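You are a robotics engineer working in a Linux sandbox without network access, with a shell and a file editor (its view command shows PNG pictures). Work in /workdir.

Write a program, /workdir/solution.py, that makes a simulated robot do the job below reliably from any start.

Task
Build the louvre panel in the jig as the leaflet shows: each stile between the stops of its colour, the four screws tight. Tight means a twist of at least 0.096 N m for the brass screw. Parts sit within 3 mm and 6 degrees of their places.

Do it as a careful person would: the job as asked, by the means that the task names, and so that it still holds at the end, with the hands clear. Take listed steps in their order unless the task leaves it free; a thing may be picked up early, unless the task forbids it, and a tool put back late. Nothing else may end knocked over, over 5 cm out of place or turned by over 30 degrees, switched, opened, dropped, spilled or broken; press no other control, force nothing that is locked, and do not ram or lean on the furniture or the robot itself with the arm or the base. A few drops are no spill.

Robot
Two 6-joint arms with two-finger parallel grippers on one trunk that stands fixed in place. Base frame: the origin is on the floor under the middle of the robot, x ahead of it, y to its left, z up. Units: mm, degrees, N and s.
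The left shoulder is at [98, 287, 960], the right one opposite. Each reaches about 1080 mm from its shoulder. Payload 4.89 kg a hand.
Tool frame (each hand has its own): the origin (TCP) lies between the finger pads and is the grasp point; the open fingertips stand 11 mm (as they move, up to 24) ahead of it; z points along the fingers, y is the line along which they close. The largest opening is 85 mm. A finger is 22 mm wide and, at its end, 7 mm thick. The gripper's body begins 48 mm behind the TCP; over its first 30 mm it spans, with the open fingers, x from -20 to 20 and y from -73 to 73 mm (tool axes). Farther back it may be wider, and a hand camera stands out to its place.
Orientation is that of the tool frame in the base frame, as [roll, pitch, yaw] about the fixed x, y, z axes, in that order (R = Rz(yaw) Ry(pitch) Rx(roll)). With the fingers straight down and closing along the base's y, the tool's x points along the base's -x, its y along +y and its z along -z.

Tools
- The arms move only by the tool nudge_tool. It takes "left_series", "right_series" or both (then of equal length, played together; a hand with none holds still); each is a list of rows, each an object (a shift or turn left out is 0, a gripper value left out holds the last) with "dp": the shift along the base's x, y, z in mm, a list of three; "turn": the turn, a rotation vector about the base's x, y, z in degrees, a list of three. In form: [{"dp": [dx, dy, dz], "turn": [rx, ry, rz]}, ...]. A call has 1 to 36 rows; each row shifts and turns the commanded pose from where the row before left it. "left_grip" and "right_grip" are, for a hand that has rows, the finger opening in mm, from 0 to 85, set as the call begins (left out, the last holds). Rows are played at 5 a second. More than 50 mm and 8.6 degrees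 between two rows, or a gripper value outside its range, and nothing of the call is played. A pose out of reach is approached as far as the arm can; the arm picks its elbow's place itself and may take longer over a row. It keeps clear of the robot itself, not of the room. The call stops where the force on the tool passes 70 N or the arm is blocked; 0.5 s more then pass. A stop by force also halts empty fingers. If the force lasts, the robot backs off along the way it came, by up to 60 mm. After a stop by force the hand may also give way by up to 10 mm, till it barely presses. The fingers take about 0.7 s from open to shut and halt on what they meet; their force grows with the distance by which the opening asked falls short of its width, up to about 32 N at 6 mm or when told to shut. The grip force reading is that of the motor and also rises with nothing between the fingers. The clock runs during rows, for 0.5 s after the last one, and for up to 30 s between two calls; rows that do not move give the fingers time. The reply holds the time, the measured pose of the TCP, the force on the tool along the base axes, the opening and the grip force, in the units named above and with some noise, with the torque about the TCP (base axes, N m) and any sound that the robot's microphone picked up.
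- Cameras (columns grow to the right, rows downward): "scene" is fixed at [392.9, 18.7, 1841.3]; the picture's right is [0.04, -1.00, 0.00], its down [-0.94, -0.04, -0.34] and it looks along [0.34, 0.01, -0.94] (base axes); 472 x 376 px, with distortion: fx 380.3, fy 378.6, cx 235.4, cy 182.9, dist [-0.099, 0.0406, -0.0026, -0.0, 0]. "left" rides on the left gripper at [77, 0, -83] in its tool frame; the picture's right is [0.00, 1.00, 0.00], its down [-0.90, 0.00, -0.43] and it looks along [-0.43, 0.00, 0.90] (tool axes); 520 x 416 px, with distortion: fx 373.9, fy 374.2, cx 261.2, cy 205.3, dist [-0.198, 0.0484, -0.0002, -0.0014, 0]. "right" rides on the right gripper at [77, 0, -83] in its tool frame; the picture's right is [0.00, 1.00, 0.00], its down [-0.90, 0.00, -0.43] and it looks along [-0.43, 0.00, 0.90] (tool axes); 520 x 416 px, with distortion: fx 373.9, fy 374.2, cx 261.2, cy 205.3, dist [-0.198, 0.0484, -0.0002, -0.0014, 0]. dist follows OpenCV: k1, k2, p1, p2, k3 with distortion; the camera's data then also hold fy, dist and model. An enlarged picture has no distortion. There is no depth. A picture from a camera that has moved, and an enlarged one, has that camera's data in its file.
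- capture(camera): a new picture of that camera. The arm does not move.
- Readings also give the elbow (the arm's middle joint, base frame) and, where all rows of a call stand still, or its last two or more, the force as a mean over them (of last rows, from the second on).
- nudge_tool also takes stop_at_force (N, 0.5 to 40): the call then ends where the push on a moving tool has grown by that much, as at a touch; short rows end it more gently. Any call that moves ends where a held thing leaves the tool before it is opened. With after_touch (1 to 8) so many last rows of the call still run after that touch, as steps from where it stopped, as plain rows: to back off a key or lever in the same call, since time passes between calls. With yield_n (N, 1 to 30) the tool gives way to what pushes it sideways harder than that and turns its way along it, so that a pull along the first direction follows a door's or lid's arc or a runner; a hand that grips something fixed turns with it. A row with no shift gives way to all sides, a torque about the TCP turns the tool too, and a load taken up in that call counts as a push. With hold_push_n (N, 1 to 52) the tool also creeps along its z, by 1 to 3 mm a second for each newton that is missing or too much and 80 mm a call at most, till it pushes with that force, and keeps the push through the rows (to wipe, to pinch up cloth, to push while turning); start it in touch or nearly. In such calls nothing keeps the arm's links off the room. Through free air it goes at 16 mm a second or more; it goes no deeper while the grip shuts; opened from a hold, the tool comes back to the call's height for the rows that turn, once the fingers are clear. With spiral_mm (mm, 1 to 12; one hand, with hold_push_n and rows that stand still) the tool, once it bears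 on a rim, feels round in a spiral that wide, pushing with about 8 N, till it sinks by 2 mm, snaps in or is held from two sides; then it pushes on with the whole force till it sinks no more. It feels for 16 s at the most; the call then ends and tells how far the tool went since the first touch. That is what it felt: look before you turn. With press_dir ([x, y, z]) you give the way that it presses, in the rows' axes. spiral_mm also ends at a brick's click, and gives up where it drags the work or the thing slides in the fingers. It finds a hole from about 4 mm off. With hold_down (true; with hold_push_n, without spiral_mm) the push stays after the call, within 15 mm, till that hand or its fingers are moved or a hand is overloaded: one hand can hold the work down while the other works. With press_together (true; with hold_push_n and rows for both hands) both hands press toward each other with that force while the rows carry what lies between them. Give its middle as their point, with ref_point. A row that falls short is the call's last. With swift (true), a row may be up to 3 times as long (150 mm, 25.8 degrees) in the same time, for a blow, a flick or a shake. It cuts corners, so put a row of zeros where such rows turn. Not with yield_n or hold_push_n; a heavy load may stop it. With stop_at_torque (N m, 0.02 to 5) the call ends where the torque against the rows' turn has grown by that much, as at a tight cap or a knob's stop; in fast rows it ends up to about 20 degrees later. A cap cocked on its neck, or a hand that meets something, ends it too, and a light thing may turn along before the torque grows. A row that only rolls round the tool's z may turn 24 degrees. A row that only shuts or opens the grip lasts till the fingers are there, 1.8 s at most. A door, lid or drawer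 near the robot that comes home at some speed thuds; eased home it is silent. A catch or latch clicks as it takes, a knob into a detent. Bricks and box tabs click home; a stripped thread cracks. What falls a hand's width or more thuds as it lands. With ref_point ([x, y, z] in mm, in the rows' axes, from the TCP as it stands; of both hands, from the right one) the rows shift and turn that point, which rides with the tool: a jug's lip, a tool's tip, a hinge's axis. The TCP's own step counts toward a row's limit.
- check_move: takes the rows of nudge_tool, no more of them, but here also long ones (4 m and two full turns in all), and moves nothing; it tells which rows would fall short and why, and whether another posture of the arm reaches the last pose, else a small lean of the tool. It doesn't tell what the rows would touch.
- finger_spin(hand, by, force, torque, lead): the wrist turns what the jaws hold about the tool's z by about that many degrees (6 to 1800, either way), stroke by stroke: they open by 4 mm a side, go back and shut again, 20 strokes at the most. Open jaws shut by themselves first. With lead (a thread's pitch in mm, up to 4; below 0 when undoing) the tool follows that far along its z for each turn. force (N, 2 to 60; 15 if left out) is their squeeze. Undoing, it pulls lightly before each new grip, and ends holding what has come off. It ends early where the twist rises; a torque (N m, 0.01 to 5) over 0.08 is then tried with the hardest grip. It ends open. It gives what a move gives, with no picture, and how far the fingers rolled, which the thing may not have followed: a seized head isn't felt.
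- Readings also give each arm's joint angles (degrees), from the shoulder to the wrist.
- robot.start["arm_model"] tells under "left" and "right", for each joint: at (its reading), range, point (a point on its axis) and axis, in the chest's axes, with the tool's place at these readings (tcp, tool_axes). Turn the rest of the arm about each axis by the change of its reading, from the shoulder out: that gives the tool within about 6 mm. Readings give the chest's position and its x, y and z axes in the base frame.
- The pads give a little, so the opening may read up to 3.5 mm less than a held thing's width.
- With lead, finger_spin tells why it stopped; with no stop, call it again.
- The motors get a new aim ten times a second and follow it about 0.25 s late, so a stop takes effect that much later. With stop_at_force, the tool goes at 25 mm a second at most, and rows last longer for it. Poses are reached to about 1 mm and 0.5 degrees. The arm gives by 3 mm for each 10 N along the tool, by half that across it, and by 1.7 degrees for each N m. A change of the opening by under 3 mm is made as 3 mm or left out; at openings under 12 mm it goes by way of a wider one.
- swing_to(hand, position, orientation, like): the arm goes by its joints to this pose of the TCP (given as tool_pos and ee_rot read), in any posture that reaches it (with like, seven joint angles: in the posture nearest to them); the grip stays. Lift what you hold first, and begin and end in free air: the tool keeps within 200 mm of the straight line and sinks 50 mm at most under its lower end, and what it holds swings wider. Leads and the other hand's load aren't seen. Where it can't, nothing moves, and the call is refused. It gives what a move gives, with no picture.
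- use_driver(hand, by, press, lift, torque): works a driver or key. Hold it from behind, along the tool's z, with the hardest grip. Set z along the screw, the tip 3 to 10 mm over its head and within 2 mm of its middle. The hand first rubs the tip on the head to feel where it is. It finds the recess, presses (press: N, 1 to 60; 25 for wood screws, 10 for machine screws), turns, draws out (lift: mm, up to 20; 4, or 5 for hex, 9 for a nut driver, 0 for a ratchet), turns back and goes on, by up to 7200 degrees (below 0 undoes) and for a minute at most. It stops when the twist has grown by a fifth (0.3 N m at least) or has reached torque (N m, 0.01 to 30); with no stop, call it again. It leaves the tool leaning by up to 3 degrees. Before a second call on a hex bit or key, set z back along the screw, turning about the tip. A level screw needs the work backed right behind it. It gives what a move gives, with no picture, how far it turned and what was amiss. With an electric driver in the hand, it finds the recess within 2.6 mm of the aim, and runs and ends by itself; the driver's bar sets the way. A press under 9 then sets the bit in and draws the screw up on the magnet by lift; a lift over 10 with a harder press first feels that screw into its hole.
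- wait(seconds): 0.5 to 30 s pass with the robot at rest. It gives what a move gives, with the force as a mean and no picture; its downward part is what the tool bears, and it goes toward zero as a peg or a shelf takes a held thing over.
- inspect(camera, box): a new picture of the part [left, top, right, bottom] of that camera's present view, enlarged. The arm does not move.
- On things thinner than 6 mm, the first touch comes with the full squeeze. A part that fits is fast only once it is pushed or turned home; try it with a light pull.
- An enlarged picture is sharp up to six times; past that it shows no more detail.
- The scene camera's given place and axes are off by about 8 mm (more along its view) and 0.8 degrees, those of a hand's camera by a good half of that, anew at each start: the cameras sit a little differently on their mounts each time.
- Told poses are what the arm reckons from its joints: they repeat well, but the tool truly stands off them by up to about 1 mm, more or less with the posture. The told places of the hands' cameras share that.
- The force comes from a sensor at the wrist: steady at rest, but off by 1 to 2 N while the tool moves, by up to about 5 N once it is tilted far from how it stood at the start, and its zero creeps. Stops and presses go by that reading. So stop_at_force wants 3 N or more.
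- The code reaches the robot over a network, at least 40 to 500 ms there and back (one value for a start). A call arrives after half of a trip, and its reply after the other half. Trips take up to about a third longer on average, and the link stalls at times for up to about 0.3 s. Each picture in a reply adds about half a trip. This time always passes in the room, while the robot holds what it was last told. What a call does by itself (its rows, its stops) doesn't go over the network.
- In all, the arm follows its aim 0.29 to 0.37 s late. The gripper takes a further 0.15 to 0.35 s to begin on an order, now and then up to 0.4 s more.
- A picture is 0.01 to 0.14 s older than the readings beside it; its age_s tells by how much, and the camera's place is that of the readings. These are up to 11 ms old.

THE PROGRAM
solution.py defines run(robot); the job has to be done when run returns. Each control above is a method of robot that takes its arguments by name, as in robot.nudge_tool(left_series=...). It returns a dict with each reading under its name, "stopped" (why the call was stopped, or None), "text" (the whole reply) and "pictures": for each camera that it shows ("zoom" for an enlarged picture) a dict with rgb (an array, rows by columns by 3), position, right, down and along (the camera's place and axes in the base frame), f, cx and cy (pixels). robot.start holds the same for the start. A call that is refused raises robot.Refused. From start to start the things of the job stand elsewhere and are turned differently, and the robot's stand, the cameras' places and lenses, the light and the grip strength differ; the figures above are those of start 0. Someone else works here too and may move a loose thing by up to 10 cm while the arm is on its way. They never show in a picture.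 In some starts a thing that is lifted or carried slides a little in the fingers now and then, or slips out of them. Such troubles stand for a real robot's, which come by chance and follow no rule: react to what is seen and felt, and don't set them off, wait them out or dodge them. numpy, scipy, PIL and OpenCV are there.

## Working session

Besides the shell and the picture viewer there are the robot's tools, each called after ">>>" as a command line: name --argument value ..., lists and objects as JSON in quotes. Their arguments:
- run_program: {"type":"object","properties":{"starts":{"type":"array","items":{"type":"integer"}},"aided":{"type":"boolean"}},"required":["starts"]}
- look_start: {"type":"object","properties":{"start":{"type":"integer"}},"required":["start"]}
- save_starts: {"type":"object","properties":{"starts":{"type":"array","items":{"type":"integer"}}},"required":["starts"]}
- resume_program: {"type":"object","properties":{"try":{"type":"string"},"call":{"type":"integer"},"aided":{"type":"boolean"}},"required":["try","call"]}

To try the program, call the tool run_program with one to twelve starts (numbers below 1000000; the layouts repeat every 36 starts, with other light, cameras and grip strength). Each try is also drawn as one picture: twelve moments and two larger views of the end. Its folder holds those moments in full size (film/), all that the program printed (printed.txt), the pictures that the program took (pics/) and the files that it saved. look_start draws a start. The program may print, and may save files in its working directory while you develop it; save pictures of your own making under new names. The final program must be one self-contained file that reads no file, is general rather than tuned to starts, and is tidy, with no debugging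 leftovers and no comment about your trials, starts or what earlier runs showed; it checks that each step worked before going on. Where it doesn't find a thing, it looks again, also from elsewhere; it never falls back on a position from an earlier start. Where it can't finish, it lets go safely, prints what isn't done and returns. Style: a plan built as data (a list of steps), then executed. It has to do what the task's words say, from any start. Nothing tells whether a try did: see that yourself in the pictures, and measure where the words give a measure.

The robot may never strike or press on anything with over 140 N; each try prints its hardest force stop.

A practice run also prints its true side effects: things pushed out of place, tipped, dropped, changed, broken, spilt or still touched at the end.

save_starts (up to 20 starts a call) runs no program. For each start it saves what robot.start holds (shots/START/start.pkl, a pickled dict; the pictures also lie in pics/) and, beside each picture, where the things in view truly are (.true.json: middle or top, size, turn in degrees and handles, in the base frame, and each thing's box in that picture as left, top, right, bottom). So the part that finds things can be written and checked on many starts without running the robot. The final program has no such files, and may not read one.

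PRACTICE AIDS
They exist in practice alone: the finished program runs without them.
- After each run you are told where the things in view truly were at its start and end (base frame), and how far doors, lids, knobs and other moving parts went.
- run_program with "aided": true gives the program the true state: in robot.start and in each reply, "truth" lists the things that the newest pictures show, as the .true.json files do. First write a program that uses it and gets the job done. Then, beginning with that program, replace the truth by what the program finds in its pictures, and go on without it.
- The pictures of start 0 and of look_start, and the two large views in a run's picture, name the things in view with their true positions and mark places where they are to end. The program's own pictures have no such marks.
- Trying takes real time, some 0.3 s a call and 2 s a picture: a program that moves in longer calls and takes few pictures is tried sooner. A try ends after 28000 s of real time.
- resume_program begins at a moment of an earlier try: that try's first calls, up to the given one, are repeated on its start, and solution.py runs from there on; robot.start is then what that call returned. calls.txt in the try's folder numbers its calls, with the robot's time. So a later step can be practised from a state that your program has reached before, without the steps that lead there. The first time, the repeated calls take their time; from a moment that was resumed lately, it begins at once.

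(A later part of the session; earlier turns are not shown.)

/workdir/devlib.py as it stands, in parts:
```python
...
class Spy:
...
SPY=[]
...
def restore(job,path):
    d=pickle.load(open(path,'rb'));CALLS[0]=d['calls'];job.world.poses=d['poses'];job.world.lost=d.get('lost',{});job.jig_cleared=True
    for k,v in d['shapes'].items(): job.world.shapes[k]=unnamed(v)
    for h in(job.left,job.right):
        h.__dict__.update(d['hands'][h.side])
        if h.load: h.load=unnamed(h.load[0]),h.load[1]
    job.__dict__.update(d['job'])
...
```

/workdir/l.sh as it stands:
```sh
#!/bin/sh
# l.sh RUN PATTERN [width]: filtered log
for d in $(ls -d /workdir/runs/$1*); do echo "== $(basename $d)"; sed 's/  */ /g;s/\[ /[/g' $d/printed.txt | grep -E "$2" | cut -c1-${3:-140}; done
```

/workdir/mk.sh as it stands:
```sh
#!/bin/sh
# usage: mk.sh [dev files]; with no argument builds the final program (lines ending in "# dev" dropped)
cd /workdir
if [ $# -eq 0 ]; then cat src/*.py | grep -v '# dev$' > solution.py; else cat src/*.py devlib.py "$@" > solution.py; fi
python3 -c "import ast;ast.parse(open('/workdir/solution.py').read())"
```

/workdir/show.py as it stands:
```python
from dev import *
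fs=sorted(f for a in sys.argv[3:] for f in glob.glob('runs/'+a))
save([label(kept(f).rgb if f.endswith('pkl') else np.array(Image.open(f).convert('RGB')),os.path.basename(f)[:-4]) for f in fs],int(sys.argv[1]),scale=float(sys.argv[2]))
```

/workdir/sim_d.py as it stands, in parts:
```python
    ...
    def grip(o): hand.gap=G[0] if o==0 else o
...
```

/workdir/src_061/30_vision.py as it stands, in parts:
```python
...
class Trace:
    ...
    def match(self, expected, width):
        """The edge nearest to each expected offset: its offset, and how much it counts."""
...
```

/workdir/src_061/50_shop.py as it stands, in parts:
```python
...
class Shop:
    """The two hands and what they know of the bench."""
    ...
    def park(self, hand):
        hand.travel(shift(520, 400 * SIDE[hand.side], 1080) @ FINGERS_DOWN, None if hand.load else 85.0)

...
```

View /workdir/pics/s.png

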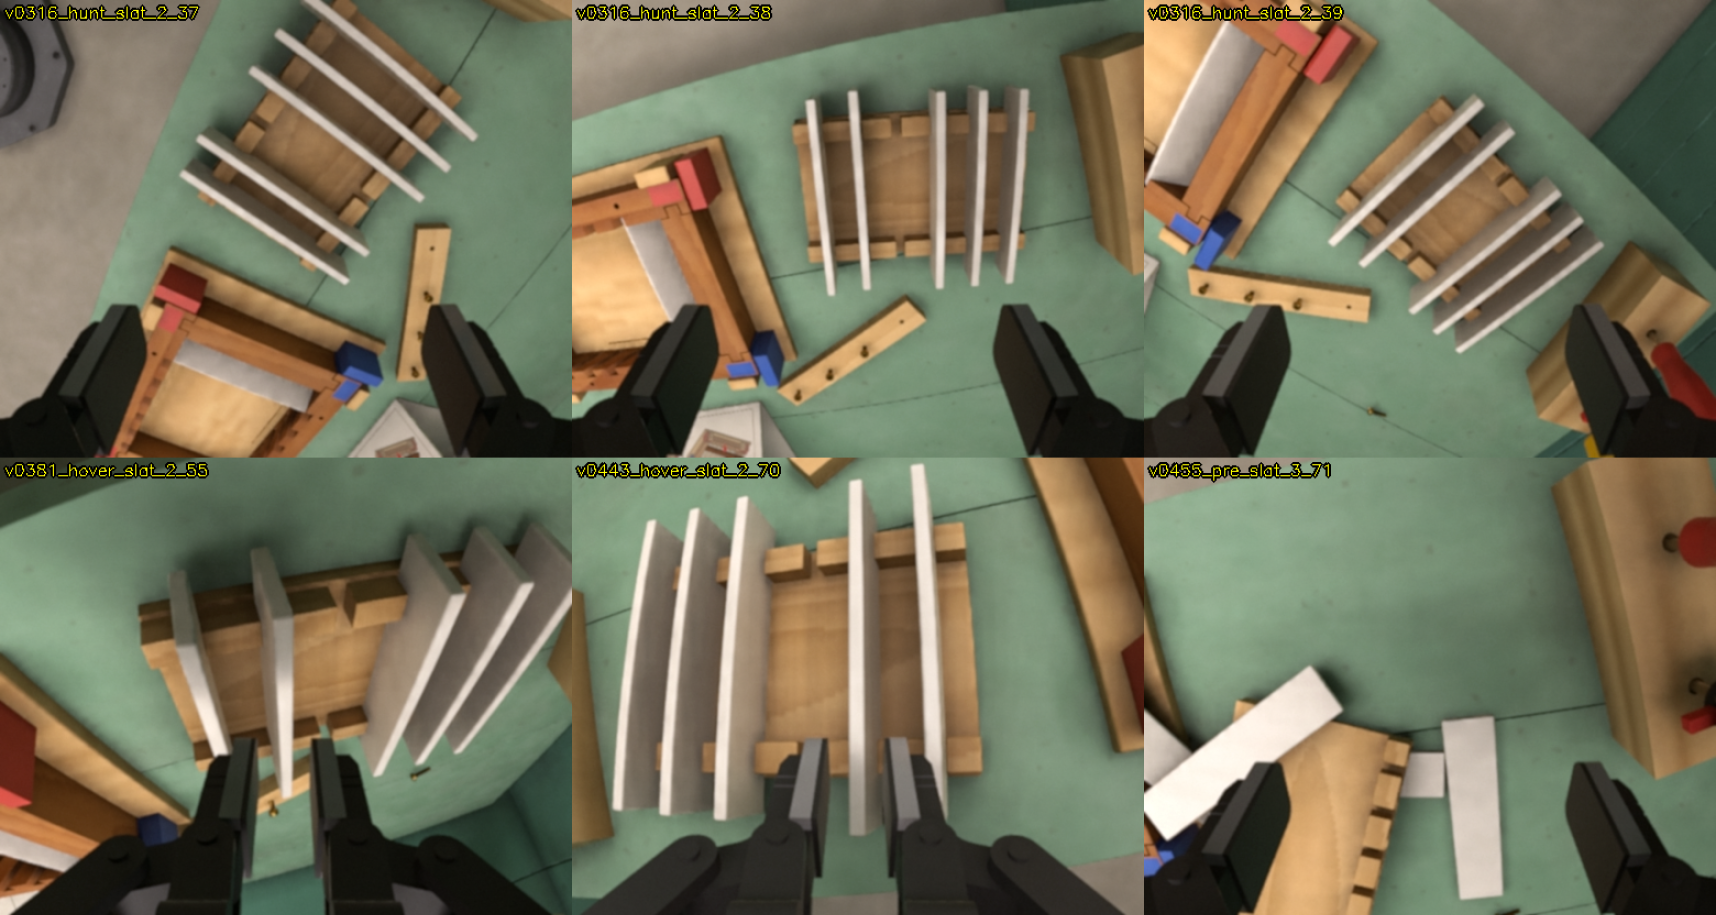

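```bash
cd /workdir; ./l.sh 061_start301 'TROUBLE|SWEEP|lying .2|gripped|grasp' 150 | awk '/screw 1/{f=1} f' | head -32; python3 show.py 3 1.1 '061_start308/v0733*' '061_start308/v0755*' '061_start308/v068*lying*' $(cd runs; ls 061_start301/v*lying* | head -3)
```

```text
[597 1118] grasp screw 1 1.52 9.00 19.00 <[-2.6 0. 29.9] r[180. 16. 180.]>
[603 1128] gripped 8.80 [-0.07 -1.43 0.09] [1.01 -0.06 0.06 -0.16 -0.29 -0.14]
[608 1135] TROUBLE stand screw 1 in its hole the screw 1 has slipped out of the left hand None None
[632 1180] lying [2.81 842. 172. 743. ] [0.68 849. 172. 752. ]
[632 1180] grasp screw 1 18
[632 1180] grasp screw 1 14
[632 1180] grasp screw 1 20
[632 1180] SWEEP 110.86 <[859. 157. 764.6] r[-172. 0. -157.6]> [-0.71 0.71 0. ]
[633 1180] TROUBLE stand screw 1 in its hole the screw lies where the fingers cannot get at it None None
[657 1238] lying [2.83 842. 173. 743. ] [1.53 846. 172. 752. ]
[657 1238] grasp screw 1 100.00
[657 1238] grasp screw 1 14
[657 1238] grasp screw 1 20
[657 1238] SWEEP 20.57 <[865.4 179.2 766.4] r[-162.5 9.8 174. ]> [-0.97 0.26 0. ]
[666 1277] lying [2.63 799. 174. 743. ] [1.39 805. 176. 752. ]
[666 1277] grasp screw 1 100.00
[666 1277] grasp screw 1 14
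[666 1277] grasp screw 1 12.75 9.00 14.00 <[-21.8 -0.1 11.7] r[-29.1 79.8 -28.1]>
[673 1293] gripped 14.40 [-0.5 -0.7 2. ] [-0.24 0.07 4.7 -0.13 -0.09 0.25]
[676 1296] TROUBLE stand screw 1 in its hole the fingers did not close on the screw 1 None None
[695 1327] grasp screw 1 2.36 9.00 19.00 <[-2.4 -1.1 29.9] r[180. 16. -155.]>
[702 1338] gripped 8.80 [-0.28 -1.46 0.21] [0.27 -0.3 -0.64 -0.21 0.02 -0.13]
[722 1372] grasp screw 2 4.38 9.00 19.00 <[-3. -3.6 29.6] r[-180. 22. -130.]>
[729 1385] gripped 8.80 [-0.44 -1.54 0.55] [-0.03 0.28 -0.36 -0.09 -0.11 -0.1 ]
[750 1416] grasp screw 3 6.02 9.00 19.00 <[-5.3 -6.4 28.3] r[-180. 33. -130.]>
[757 1429] gripped 8.80 [-0.03 -1.83 0.46] [-0.09 -0.15 0.19 -0.17 -0.07 0.1 ]
[782 1466] lying [2.49 800. 173. 743. ] [0.98 801. 172. 752. ]
[782 1466] grasp screw 4 100.00
[782 1466] grasp screw 4 14
[782 1466] grasp screw 4 13.47 9.00 14.00 <[-21.8 -0.1 11.7] r[-29.1 79.8 -28.1]>
[789 1481] gripped 13.60 [-0.6 -0.9 1.5] [0.23 0.48 4.86 -0.22 -0.13 -0.24]
[792 1484] TROUBLE stand screw 4 in its hole the fingers did not close on the screw 4 None None
```

View /workdir/pics/s.png

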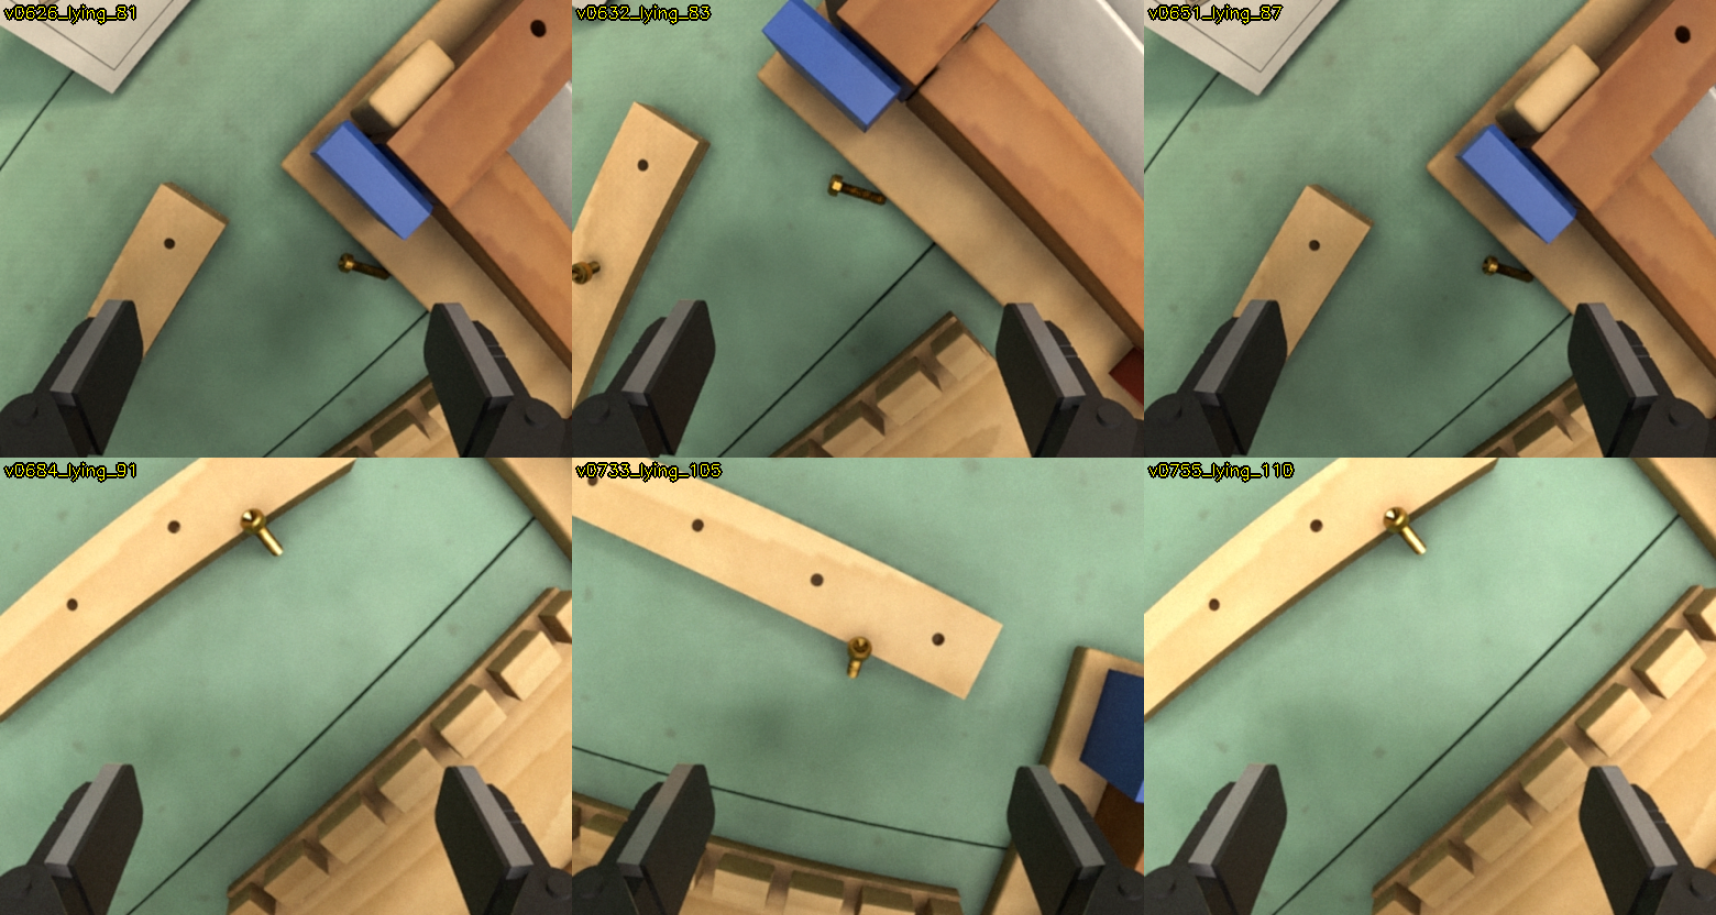

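```bash
cd /workdir && for d in runs/035_* runs/048_* runs/053_* runs/057_* runs/061_*; do s=$(grep -E "^\[.*TROUBLE.*slipped" $d/printed.txt | sed -E 's/^\[([0-9]+) ([0-9]+)\].* the (.*) has slipped out of the (.).*/\3@\1\/\2s(\4)/' | tr '\n' ';'); n=$(grep -c gripped $d/printed.txt); echo "$(basename $d) grips=$n $s"; done | awk '{printf "%s | ", $0} NR%2==0{print ""}'
```

```text
035_start104 grips=20 bead 1@84/155s(r); | 035_start105 grips=29  | 
035_start73 grips=22  | 035_start75 grips=19  | 
035_start88 grips=18  | 035_start89 grips=19  | 
035_start91 grips=18  | 035_start92 grips=19  | 
035_start93 grips=21  | 035_start97 grips=19  | 
048_start109 grips=18 bead 2@552/1107s(r); | 048_start111 grips=20  | 
048_start114 grips=18  | 048_start124 grips=23 red stile@83/163s(r);blue stile@148/294s(r);rail 1@313/622s(r); | 
048_start125 grips=19  | 048_start127 grips=19  | 
048_start128 grips=17  | 048_start129 grips=21  | 
048_start130 grips=6 red stile@112/221s(r);red stile@239/471s(r); | 048_start133 grips=19  | 
048_start140 grips=20  | 048_start141 grips=20  | 
053_start146 grips=20 screw 4@644/1122s(l); | 053_start148 grips=17  | 
053_start149 grips=20 bead 2@634/1146s(r); | 053_start151 grips=19 screw 1@602/1328s(l);screw 4@743/1631s(l); | 
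053_start152 grips=18  | 053_start153 grips=18 screw 4@679/1257s(l); | 
053_start154 grips=18  | 053_start155 grips=18  | 
053_start156 grips=7  | 053_start157 grips=17  | 
053_start158 grips=17  | 053_start159 grips=19 red stile@83/157s(r);red stile@117/224s(r); | 
057_start180 grips=1  | 057_start198 grips=19  | 
057_start203 grips=19 screw 3@605/1102s(l); | 057_start204 grips=17  | 
057_start206 grips=18  | 057_start207 grips=18  | 
057_start208 grips=17  | 057_start209 grips=16  | 
057_start210 grips=17  | 057_start211 grips=18  | 
057_start214 grips=19  | 057_start215 grips=19  | 
061_start300 grips=19  | 061_start301 grips=21 blue stile@114/197s(r);screw 1@608/1135s(l); | 
061_start302 grips=17  | 061_start303 grips=19 screw 4@732/1402s(l); | 
061_start304 grips=18  | 061_start305 grips=21 slat 1@217/421s(l);screw 3@688/1348s(l);screw 3@722/1418s(l); | 
061_start306 grips=18  | 061_start307 grips=13 slat 2@291/590s(l);slat 2@451/907s(l); | 
061_start308 grips=17 screw 4@666/1236s(l); | 061_start309 grips=0  | 
061_start310 grips=17  | 061_start311 grips=21 rail 2@234/418s(r); | 
```

```bash
cd /workdir && cat src/35_finding.py
```

```text
# ---------------------------------------------------------------- finding things by colour

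def ramp(value, low, high):
    return np.clip((value - low) / (high - low), 0, 1)


def tint_from(view, jig):
    """The gains that give the bench in front of the jig its usual colour. The view has none applied."""
    spots = apply(jig, list(itertools.product(range(-152, -134, 3), range(-170, 171, 5), (BENCH - PLATE,))))
    colours = view.sample(view.project(spots[view.sees(spots)])[None])[0]
    r, g, b = np.median(colours[colours.max(1) <= np.percentile(colours.max(1), 30)], 0)
    gains = np.array([0.82 * g / r, 1.0, 0.81 * g / b])
    return gains / gains.min()


def hues(rgb):
    """How much each pixel looks like each of the colours that matter here, from 0 to 1."""
    r, g, b = (rgb[..., k] + 8.0 for k in range(3))
    warm, cool = np.log(r / g), np.log(b / g)
    lit = ramp(np.maximum(np.maximum(r, g), b), 45, 75)
    speck = cv2.morphologyEx(cool + 0.3 * warm, cv2.MORPH_BLACKHAT, np.ones((13, 13), np.uint8))
    red = ramp(warm + cool, 0.15, 0.4) * ramp(warm, 0.2, 0.35) * lit
    return {"red": red,
            "blue": ramp(cool, 0.15, 0.35) * ramp(warm, 0.1, 0.0) * lit,
            "brown": ramp(warm, 0.25, 0.32) * (1 - red),
            "yellow": ramp(cool, -0.9, -1.2) * ramp(warm, 0.55, 0.4) * lit,
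            "green": ramp(warm, -0.03, -0.12) * ramp(cool, 0.12, 0.05),
            "wood": np.maximum(ramp(warm, 0.03, 0.1) * ramp(cool, -0.17, -0.27), ramp(r, 240, 255)),
            "brass": ramp(speck, 0.04, 0.22) * ramp(cool, -0.3, -0.5) * ramp(warm, 0.62, 0.5),
            "white": ramp(np.abs(warm - 0.03), 0.13, 0.07) * ramp(cool, -0.24, -0.17) * ramp(cool, 0.15, 0.08) * lit}


class Relief:
    """The height of the known things' tops, or of the bench, over an area."""

    def __init__(self, things, centre, reach, swell=0.0):
        self.corner, steps = np.array(centre[:2]) - reach, np.arange(0, 2 * reach + 2, 2.0)
        floor = np.stack(np.broadcast_arrays(self.corner[0] + steps[:, None], self.corner[1] + steps, BENCH), -1)
        eye, shares = np.array([*centre[:2], 1e6]), np.ones(len(steps) ** 2)
        for shape, T in things:
            back = inverse(T)
            shares = np.minimum(shares, shape.meets(apply(back, eye), apply(back, floor.reshape(-1, 3))))
        self.heights = np.float32(eye[2] + shares * (BENCH - eye[2])).reshape(len(steps), -1)
        self.heights = cv2.dilate(self.heights, cv2.getStructuringElement(cv2.MORPH_ELLIPSE, (int(swell) | 1,) * 2))

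    def __call__(self, points):
        cells = np.clip(np.round((points[..., :2] - self.corner) / 2), 0, len(self.heights) - 1).astype(int)
        return self.heights[cells[..., 0], cells[..., 1]]


def level_bench(points):
    return np.full(points.shape[:-1], BENCH)


class Plan:
    """Views redrawn from straight above, true to scale for whatever lies so high over the ground."""

    def __init__(self, views, height, centre, half, cell=2.0, others=(), ground=level_bench):
        self.ground, self.cell, self.centre = ground, cell, np.array(centre[:2], float)
        xs, ys = (c + np.arange(-(h // cell), h // cell + 1) * cell for c, h in zip(centre, half))
        spots = np.stack(np.meshgrid(xs, ys), -1)
        self.points = np.dstack([spots, ground(spots) + height])
        layers = []
        for view in views:
            pixels = view.project(self.points)
            seen = view.inside(pixels) & (view.sample(pixels, view.free(others)) > 0.9)
            layers.append((hues(view.sample(pixels)), seen))
        self.seen = sum(seen.astype(np.float32) for _, seen in layers)
        self.hue = {name: np.float32(sum(maps[name] * seen for maps, seen in layers) / np.maximum(self.seen, 1)) ** 2
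                    for name in layers[0][0]}

    def at(self, hue, points):
        cells = np.round((points[..., :2] - self.points[0, 0, :2]) / self.cell).astype(int)
        return self.hue[hue][tuple(np.clip(cells[..., 1 - k], 0, self.seen.shape[k] - 1) for k in (0, 1))]

    def scan(self, pattern, yaws, count, apart=20.0):
        """The best poses on the ground for a pattern of (hue, weight, [(xs, ys), ...]) patches, as (score, pose) pairs."""
        rows, cols = self.seen.shape
        size = int(np.hypot(rows, cols)) | 1
        pad = int(max(np.abs(patches).max() for _, _, patches in pattern) / self.cell) + 2
        size += 2 * pad
        total = sum(max(weight, 0) for _, weight, _ in pattern)
        peaks = []
        for yaw in yaws:
            R = turn(z=yaw)[:2, :2]
            warp = np.c_[R, (np.array([cols, rows]) - 1) / 2 - R @ np.full(2, (size - 1) / 2)]
            sums = {name: cv2.integral(cv2.warpAffine(self.hue[name], warp, (size, size), flags=cv2.WARP_INVERSE_MAP + 1),
                                       sdepth=cv2.CV_32F) for name in {name for name, _, _ in pattern}}
            score = np.zeros((size - 2 * pad,) * 2, np.float32)
            for name, weight, patches in pattern:
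                bounds = np.floor(np.sort(patches) / self.cell + 0.999).astype(int) + pad
                area = np.prod(bounds[..., 1] - bounds[..., 0], 1).sum()
                for xs, ys in bounds:
                    for (x, y), sign in zip(itertools.product(xs, ys), (1, -1, -1, 1)):
                        score += sums[name][y:y + len(score), x:x + len(score)] * (sign * weight / area / total)
            for _ in range(count):
                _, best, _, spot = cv2.minMaxLoc(score)
                xy = self.centre + R @ (np.array(spot) + pad - (size - 1) / 2) * self.cell
                peaks.append((best, xy, yaw))
                cv2.circle(score, spot, int(apart / self.cell), -1.0, -1)
        found = []
        for best, xy, yaw in sorted(peaks, key=lambda peak: -peak[0]):
            if len(found) < count and all(np.linalg.norm(xy - T[:2, 3]) > apart for _, T in found):
                found.append((best, flat(*xy, self.ground(xy), yaw)))
        return found


def both_ends(xs, ys):
    return [(xs, ys), ((-xs[0], -xs[1]), ys)]


def both_sides(xs, ys):
    return [(xs, ys), (xs, (-ys[0], -ys[1]))]


JIG_PATTERN = [("red", 1, both_sides((-119, -79), (137, 153))), ("blue", 1, both_sides((79, 119), (137, 153))),
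               ("red", -0.4, both_sides((-75, -60), (137, 153))), ("blue", -0.4, both_sides((123, 138), (137, 153)))]
LEAFLET_FOOT = [("white", 1, [((3, 14), (-210, 210))]), ("white", -1, [((-14, -3), (-190, 190))]),
                ("white", -0.2, both_sides((3, 14), (212, 240)))]


def fit_jig(view, guess):
    """For a camera that is not calibrated: the share of edges found, the jig's pose, and the camera's offset along its view."""
    fits = []
    for along in (-12, -4, 4, 12):
        view.pose = view.told @ shift(z=along)
        fit = Fit(JIG, guess, [view], (12, 12, 3, 0.6, 0.6, 3))
        fits.append((fit.share, flat(*fit.pose[:2, 3], PLATE, yaw_of(fit.pose)), along + fit.pose[2, 3] - PLATE))
    return max(fits, key=lambda fit: fit[0])


def find_jig(view, centre):
    peaks = Plan([view], PLATE + 42 - BENCH, centre, (330, 400)).scan(JIG_PATTERN, range(0, 360, 4), 3)
    return max((fit_jig(view, above(T, PLATE - BENCH)) for _, T in peaks), key=lambda fit: fit[0])


def outline(hue, length, width, rim=8):
    """The pattern of a bar in one colour, with a rim in others."""
    x, y = length / 2, width / 2
    return [(hue, 1, [((-x, x), (-y, y))]), (hue, -0.3, both_ends((x + 3, x + 3 + rim), (-y, y))),
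            (hue, -0.5, both_sides((-x, x), (y + 3, y + 3 + rim)))]


def stile_pattern(colour):
    return [(colour, 1, both_ends((105, 133), (-14, 3))), ("brown", 0.3, [((-100, 100), (-14, 14))]),
            ("brown", 0.2, both_ends((105, 135), (6, 14)))]


def lies_clear(shape, T, things):
    """Whether the middle line of a shape at this pose stays outside these things."""
    spine = (shape.low[0] + shape.high[0]) / 2 + np.outer(np.linspace(-0.4, 0.4, 9), [shape.size[0], 0, 0])
    return gaps_to(apply(T, spine)[None], np.zeros(9), things)[0] > 1.0


class Kind:
    """A sort of thing: its shape, how it rests on the bench, and its pattern from above at height top."""

    def __init__(self, shape, rest, pattern, top, slack, period=180, flips=(0,), cell=2.0):
        self.shape, self.rest, self.pattern, self.top = shape, rest, pattern, top
        self.slack, self.period, self.flips, self.cell = slack, period, flips, cell

    def fit(self, guess, views, others):
        """The best fit near a guess, of those for each way round."""
        fits = [Fit(self.shape, moved(guess, dr=(0, 0, flip)), views, self.slack, others) for flip in self.flips]
        return max(fits, key=lambda fit: fit.share)

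    def guesses(self, views, centre, half, count, others=(), ground=level_bench):
        plan = Plan(views, self.top, centre, half, self.cell, others, ground)
        peaks = plan.scan(self.pattern, range(0, self.period, 3 if self.cell > 1 else 15), count, 16.0)
        return [(score, T @ self.rest) for score, T in peaks]

    def search(self, views, centre, half, others, count, hints):
        """Up to so many things of this sort in an area or at the hinted poses, clear of the other things."""
        guesses = self.guesses(views, centre, half, 2 * count + 12)
        guesses = [T for score, T in guesses if score > 0.25 and lies_clear(self.shape, T, others)]
        fits = [self.fit(T, views, others) for T in [*hints, *guesses[:2 * count + 3]]]
        found = []
        for fit in sorted(fits, key=lambda fit: -fit.share - fit.support):
            clear = lies_clear(self.shape, fit.pose, [*others, *((self.shape, T) for T in found)])
            if clear and fit.share > 0.6 and fit.support > 0.45 and len(found) < count:
                found.append(fit.pose)
        return found


FALLEN_SLACK = np.array([10, 8, 8, 12, 4, 4])
CROSS = [("yellow", 1, [((-17, 17), (-17, 17))]), ("yellow", -0.6, [((-5, 5), (-1, 1)), ((-1, 1), (-5, 5))])]
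KINDS = {
    "red stile": Kind(STILE["red"], shift(z=18), stile_pattern("red"), 36, (6, 6, 2, 0.3, 0.3, 3), 360),
    "blue stile": Kind(STILE["blue"], shift(z=18), stile_pattern("blue"), 36, (6, 6, 2, 0.3, 0.3, 3), 360),
    "rail": Kind(RAIL, shift(z=18), outline("brown", 165, 30), 36, (10, 12, 2, 0.3, 0.3, 5)),
    "bead": Kind(BEAD, shift(z=14), outline("brown", 270, 30), 18, (10, 6, 5, 0.5, 2, 3)),
    "slat": Kind(SLAT, shift(z=27), outline("white", 169, 7), 46, (8, 6, 1, 2, 0.3, 3)),
    "comb": Kind(COMB, shift(), outline("wood", 196, 126), 22, (10, 8, 0, 0, 0, 4)),
    "screw block": Kind(SCREW_BLOCK, shift(), outline("wood", 190, 32), 15, (8, 8, 0, 0, 0, 4)),
    "driver": Kind(DRIVER, shift(z=226.5), CROSS, 226.5, (4, 4, 1, 0.5, 0.5, 10), 90, range(0, 180, 18), 1.0),
    "screw": Kind(SCREW, shift(z=3.4) @ turn(y=83), outline("brass", 22, 5, 3), 3, (0, 3, 4, 14, 0, 0), 180, (0, 180), 1.0),
}


def kind_of(name):
    return KINDS[name.rstrip(" 0123456789")]


def resting_poses(size, things, centre, reach=126):
    """Poses all round a point in which a bar of this size would rest on the things, and points along its middle line."""
    length, width, height = size
    steps, marks = np.arange(-reach, reach + 1, 7.0), np.linspace(-0.47, 0.47, 16) * length
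    x, y, yaw = (a.ravel() for a in np.meshgrid(centre[0] + steps, centre[1] + steps, np.radians(np.arange(0, 180, 5))))
    poses = np.tile(np.eye(4), (len(x), 1, 1))
    poses[:, :2, 3], poses[:, :2, 0] = np.c_[x, y], np.c_[np.cos(yaw), np.sin(yaw)]
    ground = Relief(things, centre, reach + length / 2, max(width / 2 - 6, 0))(spread_out(poses, np.outer(marks, (1, 0, 0))))
    grades = (ground[:, None, 8:] - ground[:, :8, None]) / (marks[8:] - marks[:8, None])
    middles = (ground[:, :8, None] - grades * marks[:8, None]).reshape(len(x), -1)
    best = np.arange(len(x)), middles.argmax(1)
    poses[:, :3, :3] = Rotation.from_euler("yz", np.c_[-np.arctan(grades.reshape(len(x), -1)[best]), yaw]).as_matrix()
    poses[:, 2, 3] = middles[best] + height / 2
    return poses, spread_out(poses, np.outer(marks, (1, 0, 0)))


def find_fallen(shape, hue, views, centre, things, alike):
    """The pose of a bar of this hue that lies anyhow near a point, or None. Things that are alike in hue are known already."""
    fits = []
    for R in (np.eye(4), turn(x=90)):
        size = np.abs(shape.size @ R[:3, :3])
        poses, lines = resting_poses(size, things, centre)
        scores = np.zeros(len(poses))
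        for view in views:
            signs = view.free() * (hues(view.rgb)[hue] * (1.1 + 0.9 * view.free(alike)) - 1)
            pixels = view.project(lines).reshape(-1, 37 * 16, 2)
            signs = view.sample(pixels, cv2.GaussianBlur(signs, (0, 0), 1 + size[1] / 5)) * view.inside(pixels)
            scores += signs.reshape(len(poses), -1).sum(1)
        for _ in range(5):
            k = scores.argmax()
            first = max((Fit(shape, poses[k] @ R @ turn(x=roll), views, FALLEN_SLACK, things) for roll in (0, -22, 22)),
                        key=lambda fit: fit.score)
            fits += [Fit(shape, first.pose @ half, views, FALLEN_SLACK / 2, things) for half in HALF_TURNS]
            note("  fallen", scores[k] / 16 / len(views), poses[k] @ R, first.share, *[fit.score for fit in fits[-4:]])  # dev
            scores[np.linalg.norm(lines - lines[k], axis=2).max(1) < 22] = -np.inf
    fits = [fit for fit in fits if fit.share > 0.55 and lies_clear(shape, fit.pose, things)]
    return max(fits, key=lambda fit: fit.score).pose if fits else None


def bead_way_round(T, view):
    """A bead's pose, turned end for end if its holes show on the other side."""
    def brightness(y):
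        points = apply(T, [(-HOLE_X, y, 4), (HOLE_X, y, 4)])
        return view.sample(view.project(points)[None])[0].sum(1)[view.sees(points)].sum()
    return T if brightness(HOLE_Y) <= brightness(-HOLE_Y) else T @ turn(z=180)
```

```bash
cd /workdir && cat > /tmp/sl.py <<'E'
import glob,re,numpy as np,os
for d in sorted(sum((glob.glob('/workdir/runs/%s_*'%r) for r in ('048','053','057','061')),[])):
    out=[];cur=''
    for l in open(d+'/printed.txt'):
        m=re.match(r'\[(\d+) \d+\] grasp (\w+ ?\w*)',l)
        if m: cur=m.group(2).replace(' ','')
        m=re.match(r'\[(\d+) \d+\] (watch|load) .*\[(.*)\]',l)
        if m:
            v=np.array(m.group(3).split(),float)
            if 'screw' in cur: big=np.linalg.norm(v[:3])>3
            else: big=abs(v[2])>3.2 or np.linalg.norm(v[3:])>4
            if big: out.append('%s:%.0f/%.0f°'%(cur,v[2],np.linalg.norm(v[3:])))
        if 'TROUBLE' in l and 'slipped' in l: out.append('OUT-'+cur)
    if out: print(os.path.basename(d)[9:],' '.join(out[:16]))
E
python3 /tmp/sl.py
```

```text
109 slat1:-4/4° slat4:-3/5° OUT-bead2
124 OUT-redstile OUT-bluestile OUT-rail1 driver0:-4/2°
130 OUT-redstile OUT-redstile
146 rail2:-5/0° slat2:-3/4° OUT-screw4
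149 redstile:-4/0° OUT-bead2 driver2:-4/2°
151 OUT-screw1 OUT-screw4
153 OUT-screw4
154 rail2:0/5° rail2:1/6° slat1:3/0° slat2:3/0° slat3:4/0° slat5:4/0° slat6:3/0°
157 screw3:-1/15° screw3:1/15°
159 OUT-redstile OUT-redstile
198 driver0:-4/2°
203 rail2:-4/0° slat5:-2/4° OUT-screw3 driver1:-5/0°
206 rail1:-7/0° screw3:-1/17° screw3:2/17°
207 slat1:-5/5° slat3:-4/3°
214 slat1:4/0° slat3:3/0°
215 slat2:-4/3° slat3:-16/1°
300 screw3:-0/15° screw3:-1/17° screw3:-1/16° screw3:-1/16°
301 OUT-bluestile bluestile:-6/0° slat2:-5/4° OUT-screw1
303 slat2:-3/5° OUT-screw4 driver0:-4/2°
305 OUT-slat1 slat2:3/0° slat3:4/1° slat4:4/1° OUT-screw3 OUT-screw3
307 OUT-slat2 OUT-slat2 slat4:-5/12°
308 OUT-screw4
311 rail1:-6/0° rail1:1/12° rail1:-4/0° OUT-rail2 slat5:3/4° bead2:-4/0° driver0:-6/3°
```

```bash
cd /workdir
cat > /tmp/probe.py <<'E'
def run(robot):
    SPY.append(Spy(robot));shop=Shop(SPY[0]);poses=[(h.pose,h.gap) for h in (shop.left,shop.right)]
    restore(shop,'/workdir/runs/061_start305/ck_17.pkl')
    for h,(T,g) in zip((shop.left,shop.right),poses): h.aim=h.pose=T;h.gap=g
    def show(tag,r): print(tag,[ (t['name'],t.get('centre')) for t in r.get('truth',[]) if 'brass' in t['name']])
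    show('left',robot.capture(camera='left'))
    shop.left.grip(85);shop.park(shop.left)
    for box in ([100,40,200,120],[180,40,280,120],[100,110,200,190],[180,110,280,190],[20,40,120,190],[100,180,280,376]):
        show(box,robot.inspect(camera='scene',box=box))
E
./mk.sh /tmp/probe.py
```

```text
(no output)
```

>>> resume_program --try "061_start305" --call 722 --aided true

```text
start 305: the program ran to its end; ended at 1429 s after 9 calls; force stops 0; side effects: none; picture: runs/062_start305/film.png
truly, at the start (base frame, mm): red-tipped stile middle [774.0, -264.0, 758.0], turned -7.0 degrees; louvre rail middle [798.0, -526.0, 758.0], turned -96.0 degrees; cover bead middle [845.0, -396.0, 754.0], turned 176.0 degrees; blue-tipped stile middle [783.0, -327.0, 758.0], turned 0.0 degrees; louvre rail middle [784.0, -597.0, 758.0], turned -102.0 degrees; cover bead middle [814.0, -448.0, 754.0], turned -5.0 degrees; louvre slat middle [739.0, 320.0, 767.0], turned 124.0 degrees; louvre slat middle [740.0, 288.0, 767.0], turned 124.0 degrees; louvre slat middle [741.0, 256.0, 767.0], turned 0.0 degrees; louvre slat middle [742.0, 224.0, 767.0], turned 124.0 degrees; louvre slat middle [743.0, 192.0, 767.0], turned 0.0 degrees; louvre slat middle [744.0, 160.0, 767.0], turned 124.0 degrees; brass screw middle [926.0, 392.0, 743.0], turned -40.0 degrees; brass screw middle [921.0, 246.0, 756.0], turned -84.0 degrees; brass screw middle [926.0, 197.0, 756.0], turned -84.0 degrees; brass screw middle [950.0, 19.0, 743.0], turned -33.0 degrees
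truly, at the end (base frame, mm): red-tipped stile middle [688.0, -50.0, 770.0], turned -90.0 degrees; louvre rail middle [778.0, 70.0, 770.0], turned 90.0 degrees; cover bead middle [688.0, -49.0, 792.0], turned -90.0 degrees; blue-tipped stile middle [868.0, -50.0, 770.0], turned -90.0 degrees; louvre rail middle [777.0, -170.0, 770.0], turned 90.0 degrees; cover bead middle [867.0, -50.0, 792.0], turned 90.0 degrees; louvre slat middle [777.0, -2.0, 771.0], turned -90.0 degrees; louvre slat middle [778.0, -66.0, 771.0], turned -90.0 degrees; louvre slat middle [777.0, 30.0, 771.0], turned -90.0 degrees; louvre slat middle [778.0, -98.0, 771.0], turned -90.0 degrees; louvre slat middle [777.0, -130.0, 771.0], turned -90.0 degrees; louvre slat middle [777.0, -34.0, 771.0], turned -90.0 degrees; brass screw middle [926.0, 392.0, 743.0], turned -40.0 degrees; brass screw middle [873.0, 20.0, 799.0], turned -143.0 degrees; cross screwdriver middle [688.0, 437.0, 841.0], turned 10.0 degrees; tool block middle [729.0, 444.0, 775.0], turned 10.0 degrees
left [('brass screw', [926.0, 392.0, 743.0]), ('brass screw', [873.0, 20.0, 799.0]), ('brass screw', [676.0, 124.0, 743.0])]
[100, 40, 200, 120] [('brass screw', [926.0, 392.0, 743.0]), ('brass screw', [873.0, 20.0, 799.0]), ('brass screw', [676.0, 124.0, 743.0])]
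[180, 40, 280, 120] [('brass screw', [926.0, 392.0, 743.0]), ('brass screw', [873.0, 20.0, 799.0]), ('brass screw', [676.0, 124.0, 743.0])]
[100, 110, 200, 190] [('brass screw', [926.0, 392.0, 743.0]), ('brass screw', [873.0, 20.0, 799.0]), ('brass screw', [676.0, 124.0, 743.0])]
[180, 110, 280, 190] [('brass screw', [926.0, 392.0, 743.0]), ('brass screw', [873.0, 20.0, 799.0]), ('brass screw', [873.0, -120.0, 799.0]), ('brass screw', [676.0, 124.0, 743.0])]
[20, 40, 120, 190] [('brass screw', [926.0, 392.0, 743.0]), ('brass screw', [873.0, 20.0, 799.0]), ('brass screw', [676.0, 124.0, 743.0])]
[100, 180, 280, 376] [('brass screw', [926.0, 392.0, 743.0]), ('brass screw', [873.0, 20.0, 799.0]), ('brass screw', [676.0, 124.0, 743.0])]
```

```bash
cd /workdir; ./l.sh 061_start305 'found comb' | head -8; grep -E '^\[(70[89]|71[0-8])\]' runs/061_start305/replies.txt | cut -c1-300;  python3 show.py 3 1.1 '061_start305/v0706*' '061_start305/v0710*' '061_start305/v0833*'
```

```text
== 061_start305
[57 97] found comb <[741.4 239.4 740. ] r[0. 0. 91.6]>
[233 447] found comb <[741.7 239. 740. ] r[-0. -0. 91.7]>
[703 1369] found comb <[741.9 239.2 740. ] r[0. -0. 91.9]>
[737 1441] found comb <[681. 184.5 740. ] r[0. -0. 20.4]>
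[861 1657] found comb <[680.7 184.6 740. ] r[0. 0. 20.3]>
[913 1739] found comb <[680.8 184.2 740. ] r[0. -0. 20.5]>
[975 1869] found comb <[681.3 184.7 740. ] r[0. 0. 20.5]>
[708] {'left_series': 22, 'left_grip': 34.0} | clock: 1390.3 ; left_tool_pos: [682.3, 136.6, 793.3] ; left_ee_rot: [179.8, -51.7, -91.8] ; left_ft_force: [-1.3, -1.7, 2.6] ; left_torque: [0.41, -0.1, 0.12] ; left_finger_gap: 34.4 ; left_gripper_force: 0.1 ; left_joint angles: [-3.7, 42.9, 0.0, 100.6
[711] {'left_series': 1} | clock: 1392.9 ; left_tool_pos: [681.6, 137.4, 793.7] ; left_ee_rot: [179.9, -51.6, -92.3] ; left_ft_force: [-1.2, -1.3, 2.4] ; left_torque: [0.34, -0.09, 0.12] ; left_finger_gap: 34.4 ; left_gripper_force: 0.1 ; left_joint angles: [-3.7, 42.8, 0.0, 100.5, 135.5, 38.8, 80.2
[712] {'left_series': 1} | clock: 1394.0 ; left_tool_pos: [681.2, 138.8, 793.6] ; left_ee_rot: [179.9, -51.6, -92.3] ; left_ft_force: [-1.2, -1.4, 2.0] ; left_torque: [0.3, -0.11, 0.11] ; left_finger_gap: 34.4 ; left_gripper_force: 0.1 ; left_joint angles: [-3.9, 42.7, 0.0, 100.6, 135.4, 38.8, 80.0]
[713] {'left_series': 1} | clock: 1395.0 ; left_tool_pos: [681.5, 137.1, 793.8] ; left_ee_rot: [179.9, -51.6, -92.3] ; left_ft_force: [-1.4, -1.4, 2.4] ; left_torque: [0.35, -0.1, 0.14] ; left_finger_gap: 34.4 ; left_gripper_force: 0.0 ; left_joint angles: [-3.7, 42.8, 0.0, 100.5, 135.5, 38.8, 80.2]
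[714] {'left_series': 7, 'stop_at_force': 6.0} | clock: 1397.2 ; left_tool_pos: [681.5, 137.5, 768.0] ; left_ee_rot: [179.9, -51.6, -92.4] ; left_ft_force: [-1.3, -1.4, 2.4] ; left_torque: [0.35, -0.11, 0.13] ; left_finger_gap: 34.4 ; left_gripper_force: 0.0 ; left_joint angles: [-3.8, 45.7, 0.0, 10
[715] {'left_series': 7, 'stop_at_force': 3.0} | clock: 1399.6 ; left_tool_pos: [681.3, 137.7, 762.7] ; left_ee_rot: [179.9, -51.7, -92.4] ; left_ft_force: [-1.1, -1.6, 3.3] ; left_torque: [0.36, -0.1, 0.1] ; left_finger_gap: 34.4 ; left_gripper_force: 0.0 ; left_joint angles: [-3.8, 46.3, 0.0, 100.
[716] {'left_series': 3, 'left_grip': 0.0} | clock: 1401.6 ; left_tool_pos: [681.4, 138.0, 763.1] ; left_ee_rot: [-179.7, -51.7, -92.5] ; left_ft_force: [-1.2, -0.5, 4.4] ; left_mean force: [-0.98, -1.17, 4.03] ; left_torque: [0.29, -0.32, 0.25] ; left_finger_gap: 15.5 ; left_gripper_force: 42.4 ; l
[717] {'left_series': 3} | clock: 1403.0 ; left_tool_pos: [680.9, 137.3, 777.5] ; left_ee_rot: [179.7, -51.9, -92.1] ; left_ft_force: [-1.3, -1.3, -0.3] ; left_torque: [0.06, -0.01, 0.11] ; left_finger_gap: 15.5 ; left_gripper_force: 42.9 ; left_joint angles: [-3.8, 44.6, 0.0, 100.5, 137.0, 38.6, 80
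[718] {'left_series': 1} | clock: 1404.1 ; left_tool_pos: [681.2, 137.0, 792.6] ; left_ee_rot: [179.2, -51.6, -92.2] ; left_ft_force: [-1.3, -1.6, 0.0] ; left_torque: [0.1, -0.02, 0.12] ; left_finger_gap: 15.5 ; left_gripper_force: 43.0 ; left_joint angles: [-3.7, 43.0, 0.0, 100.0, 134.4, 38.9, 79.6
```

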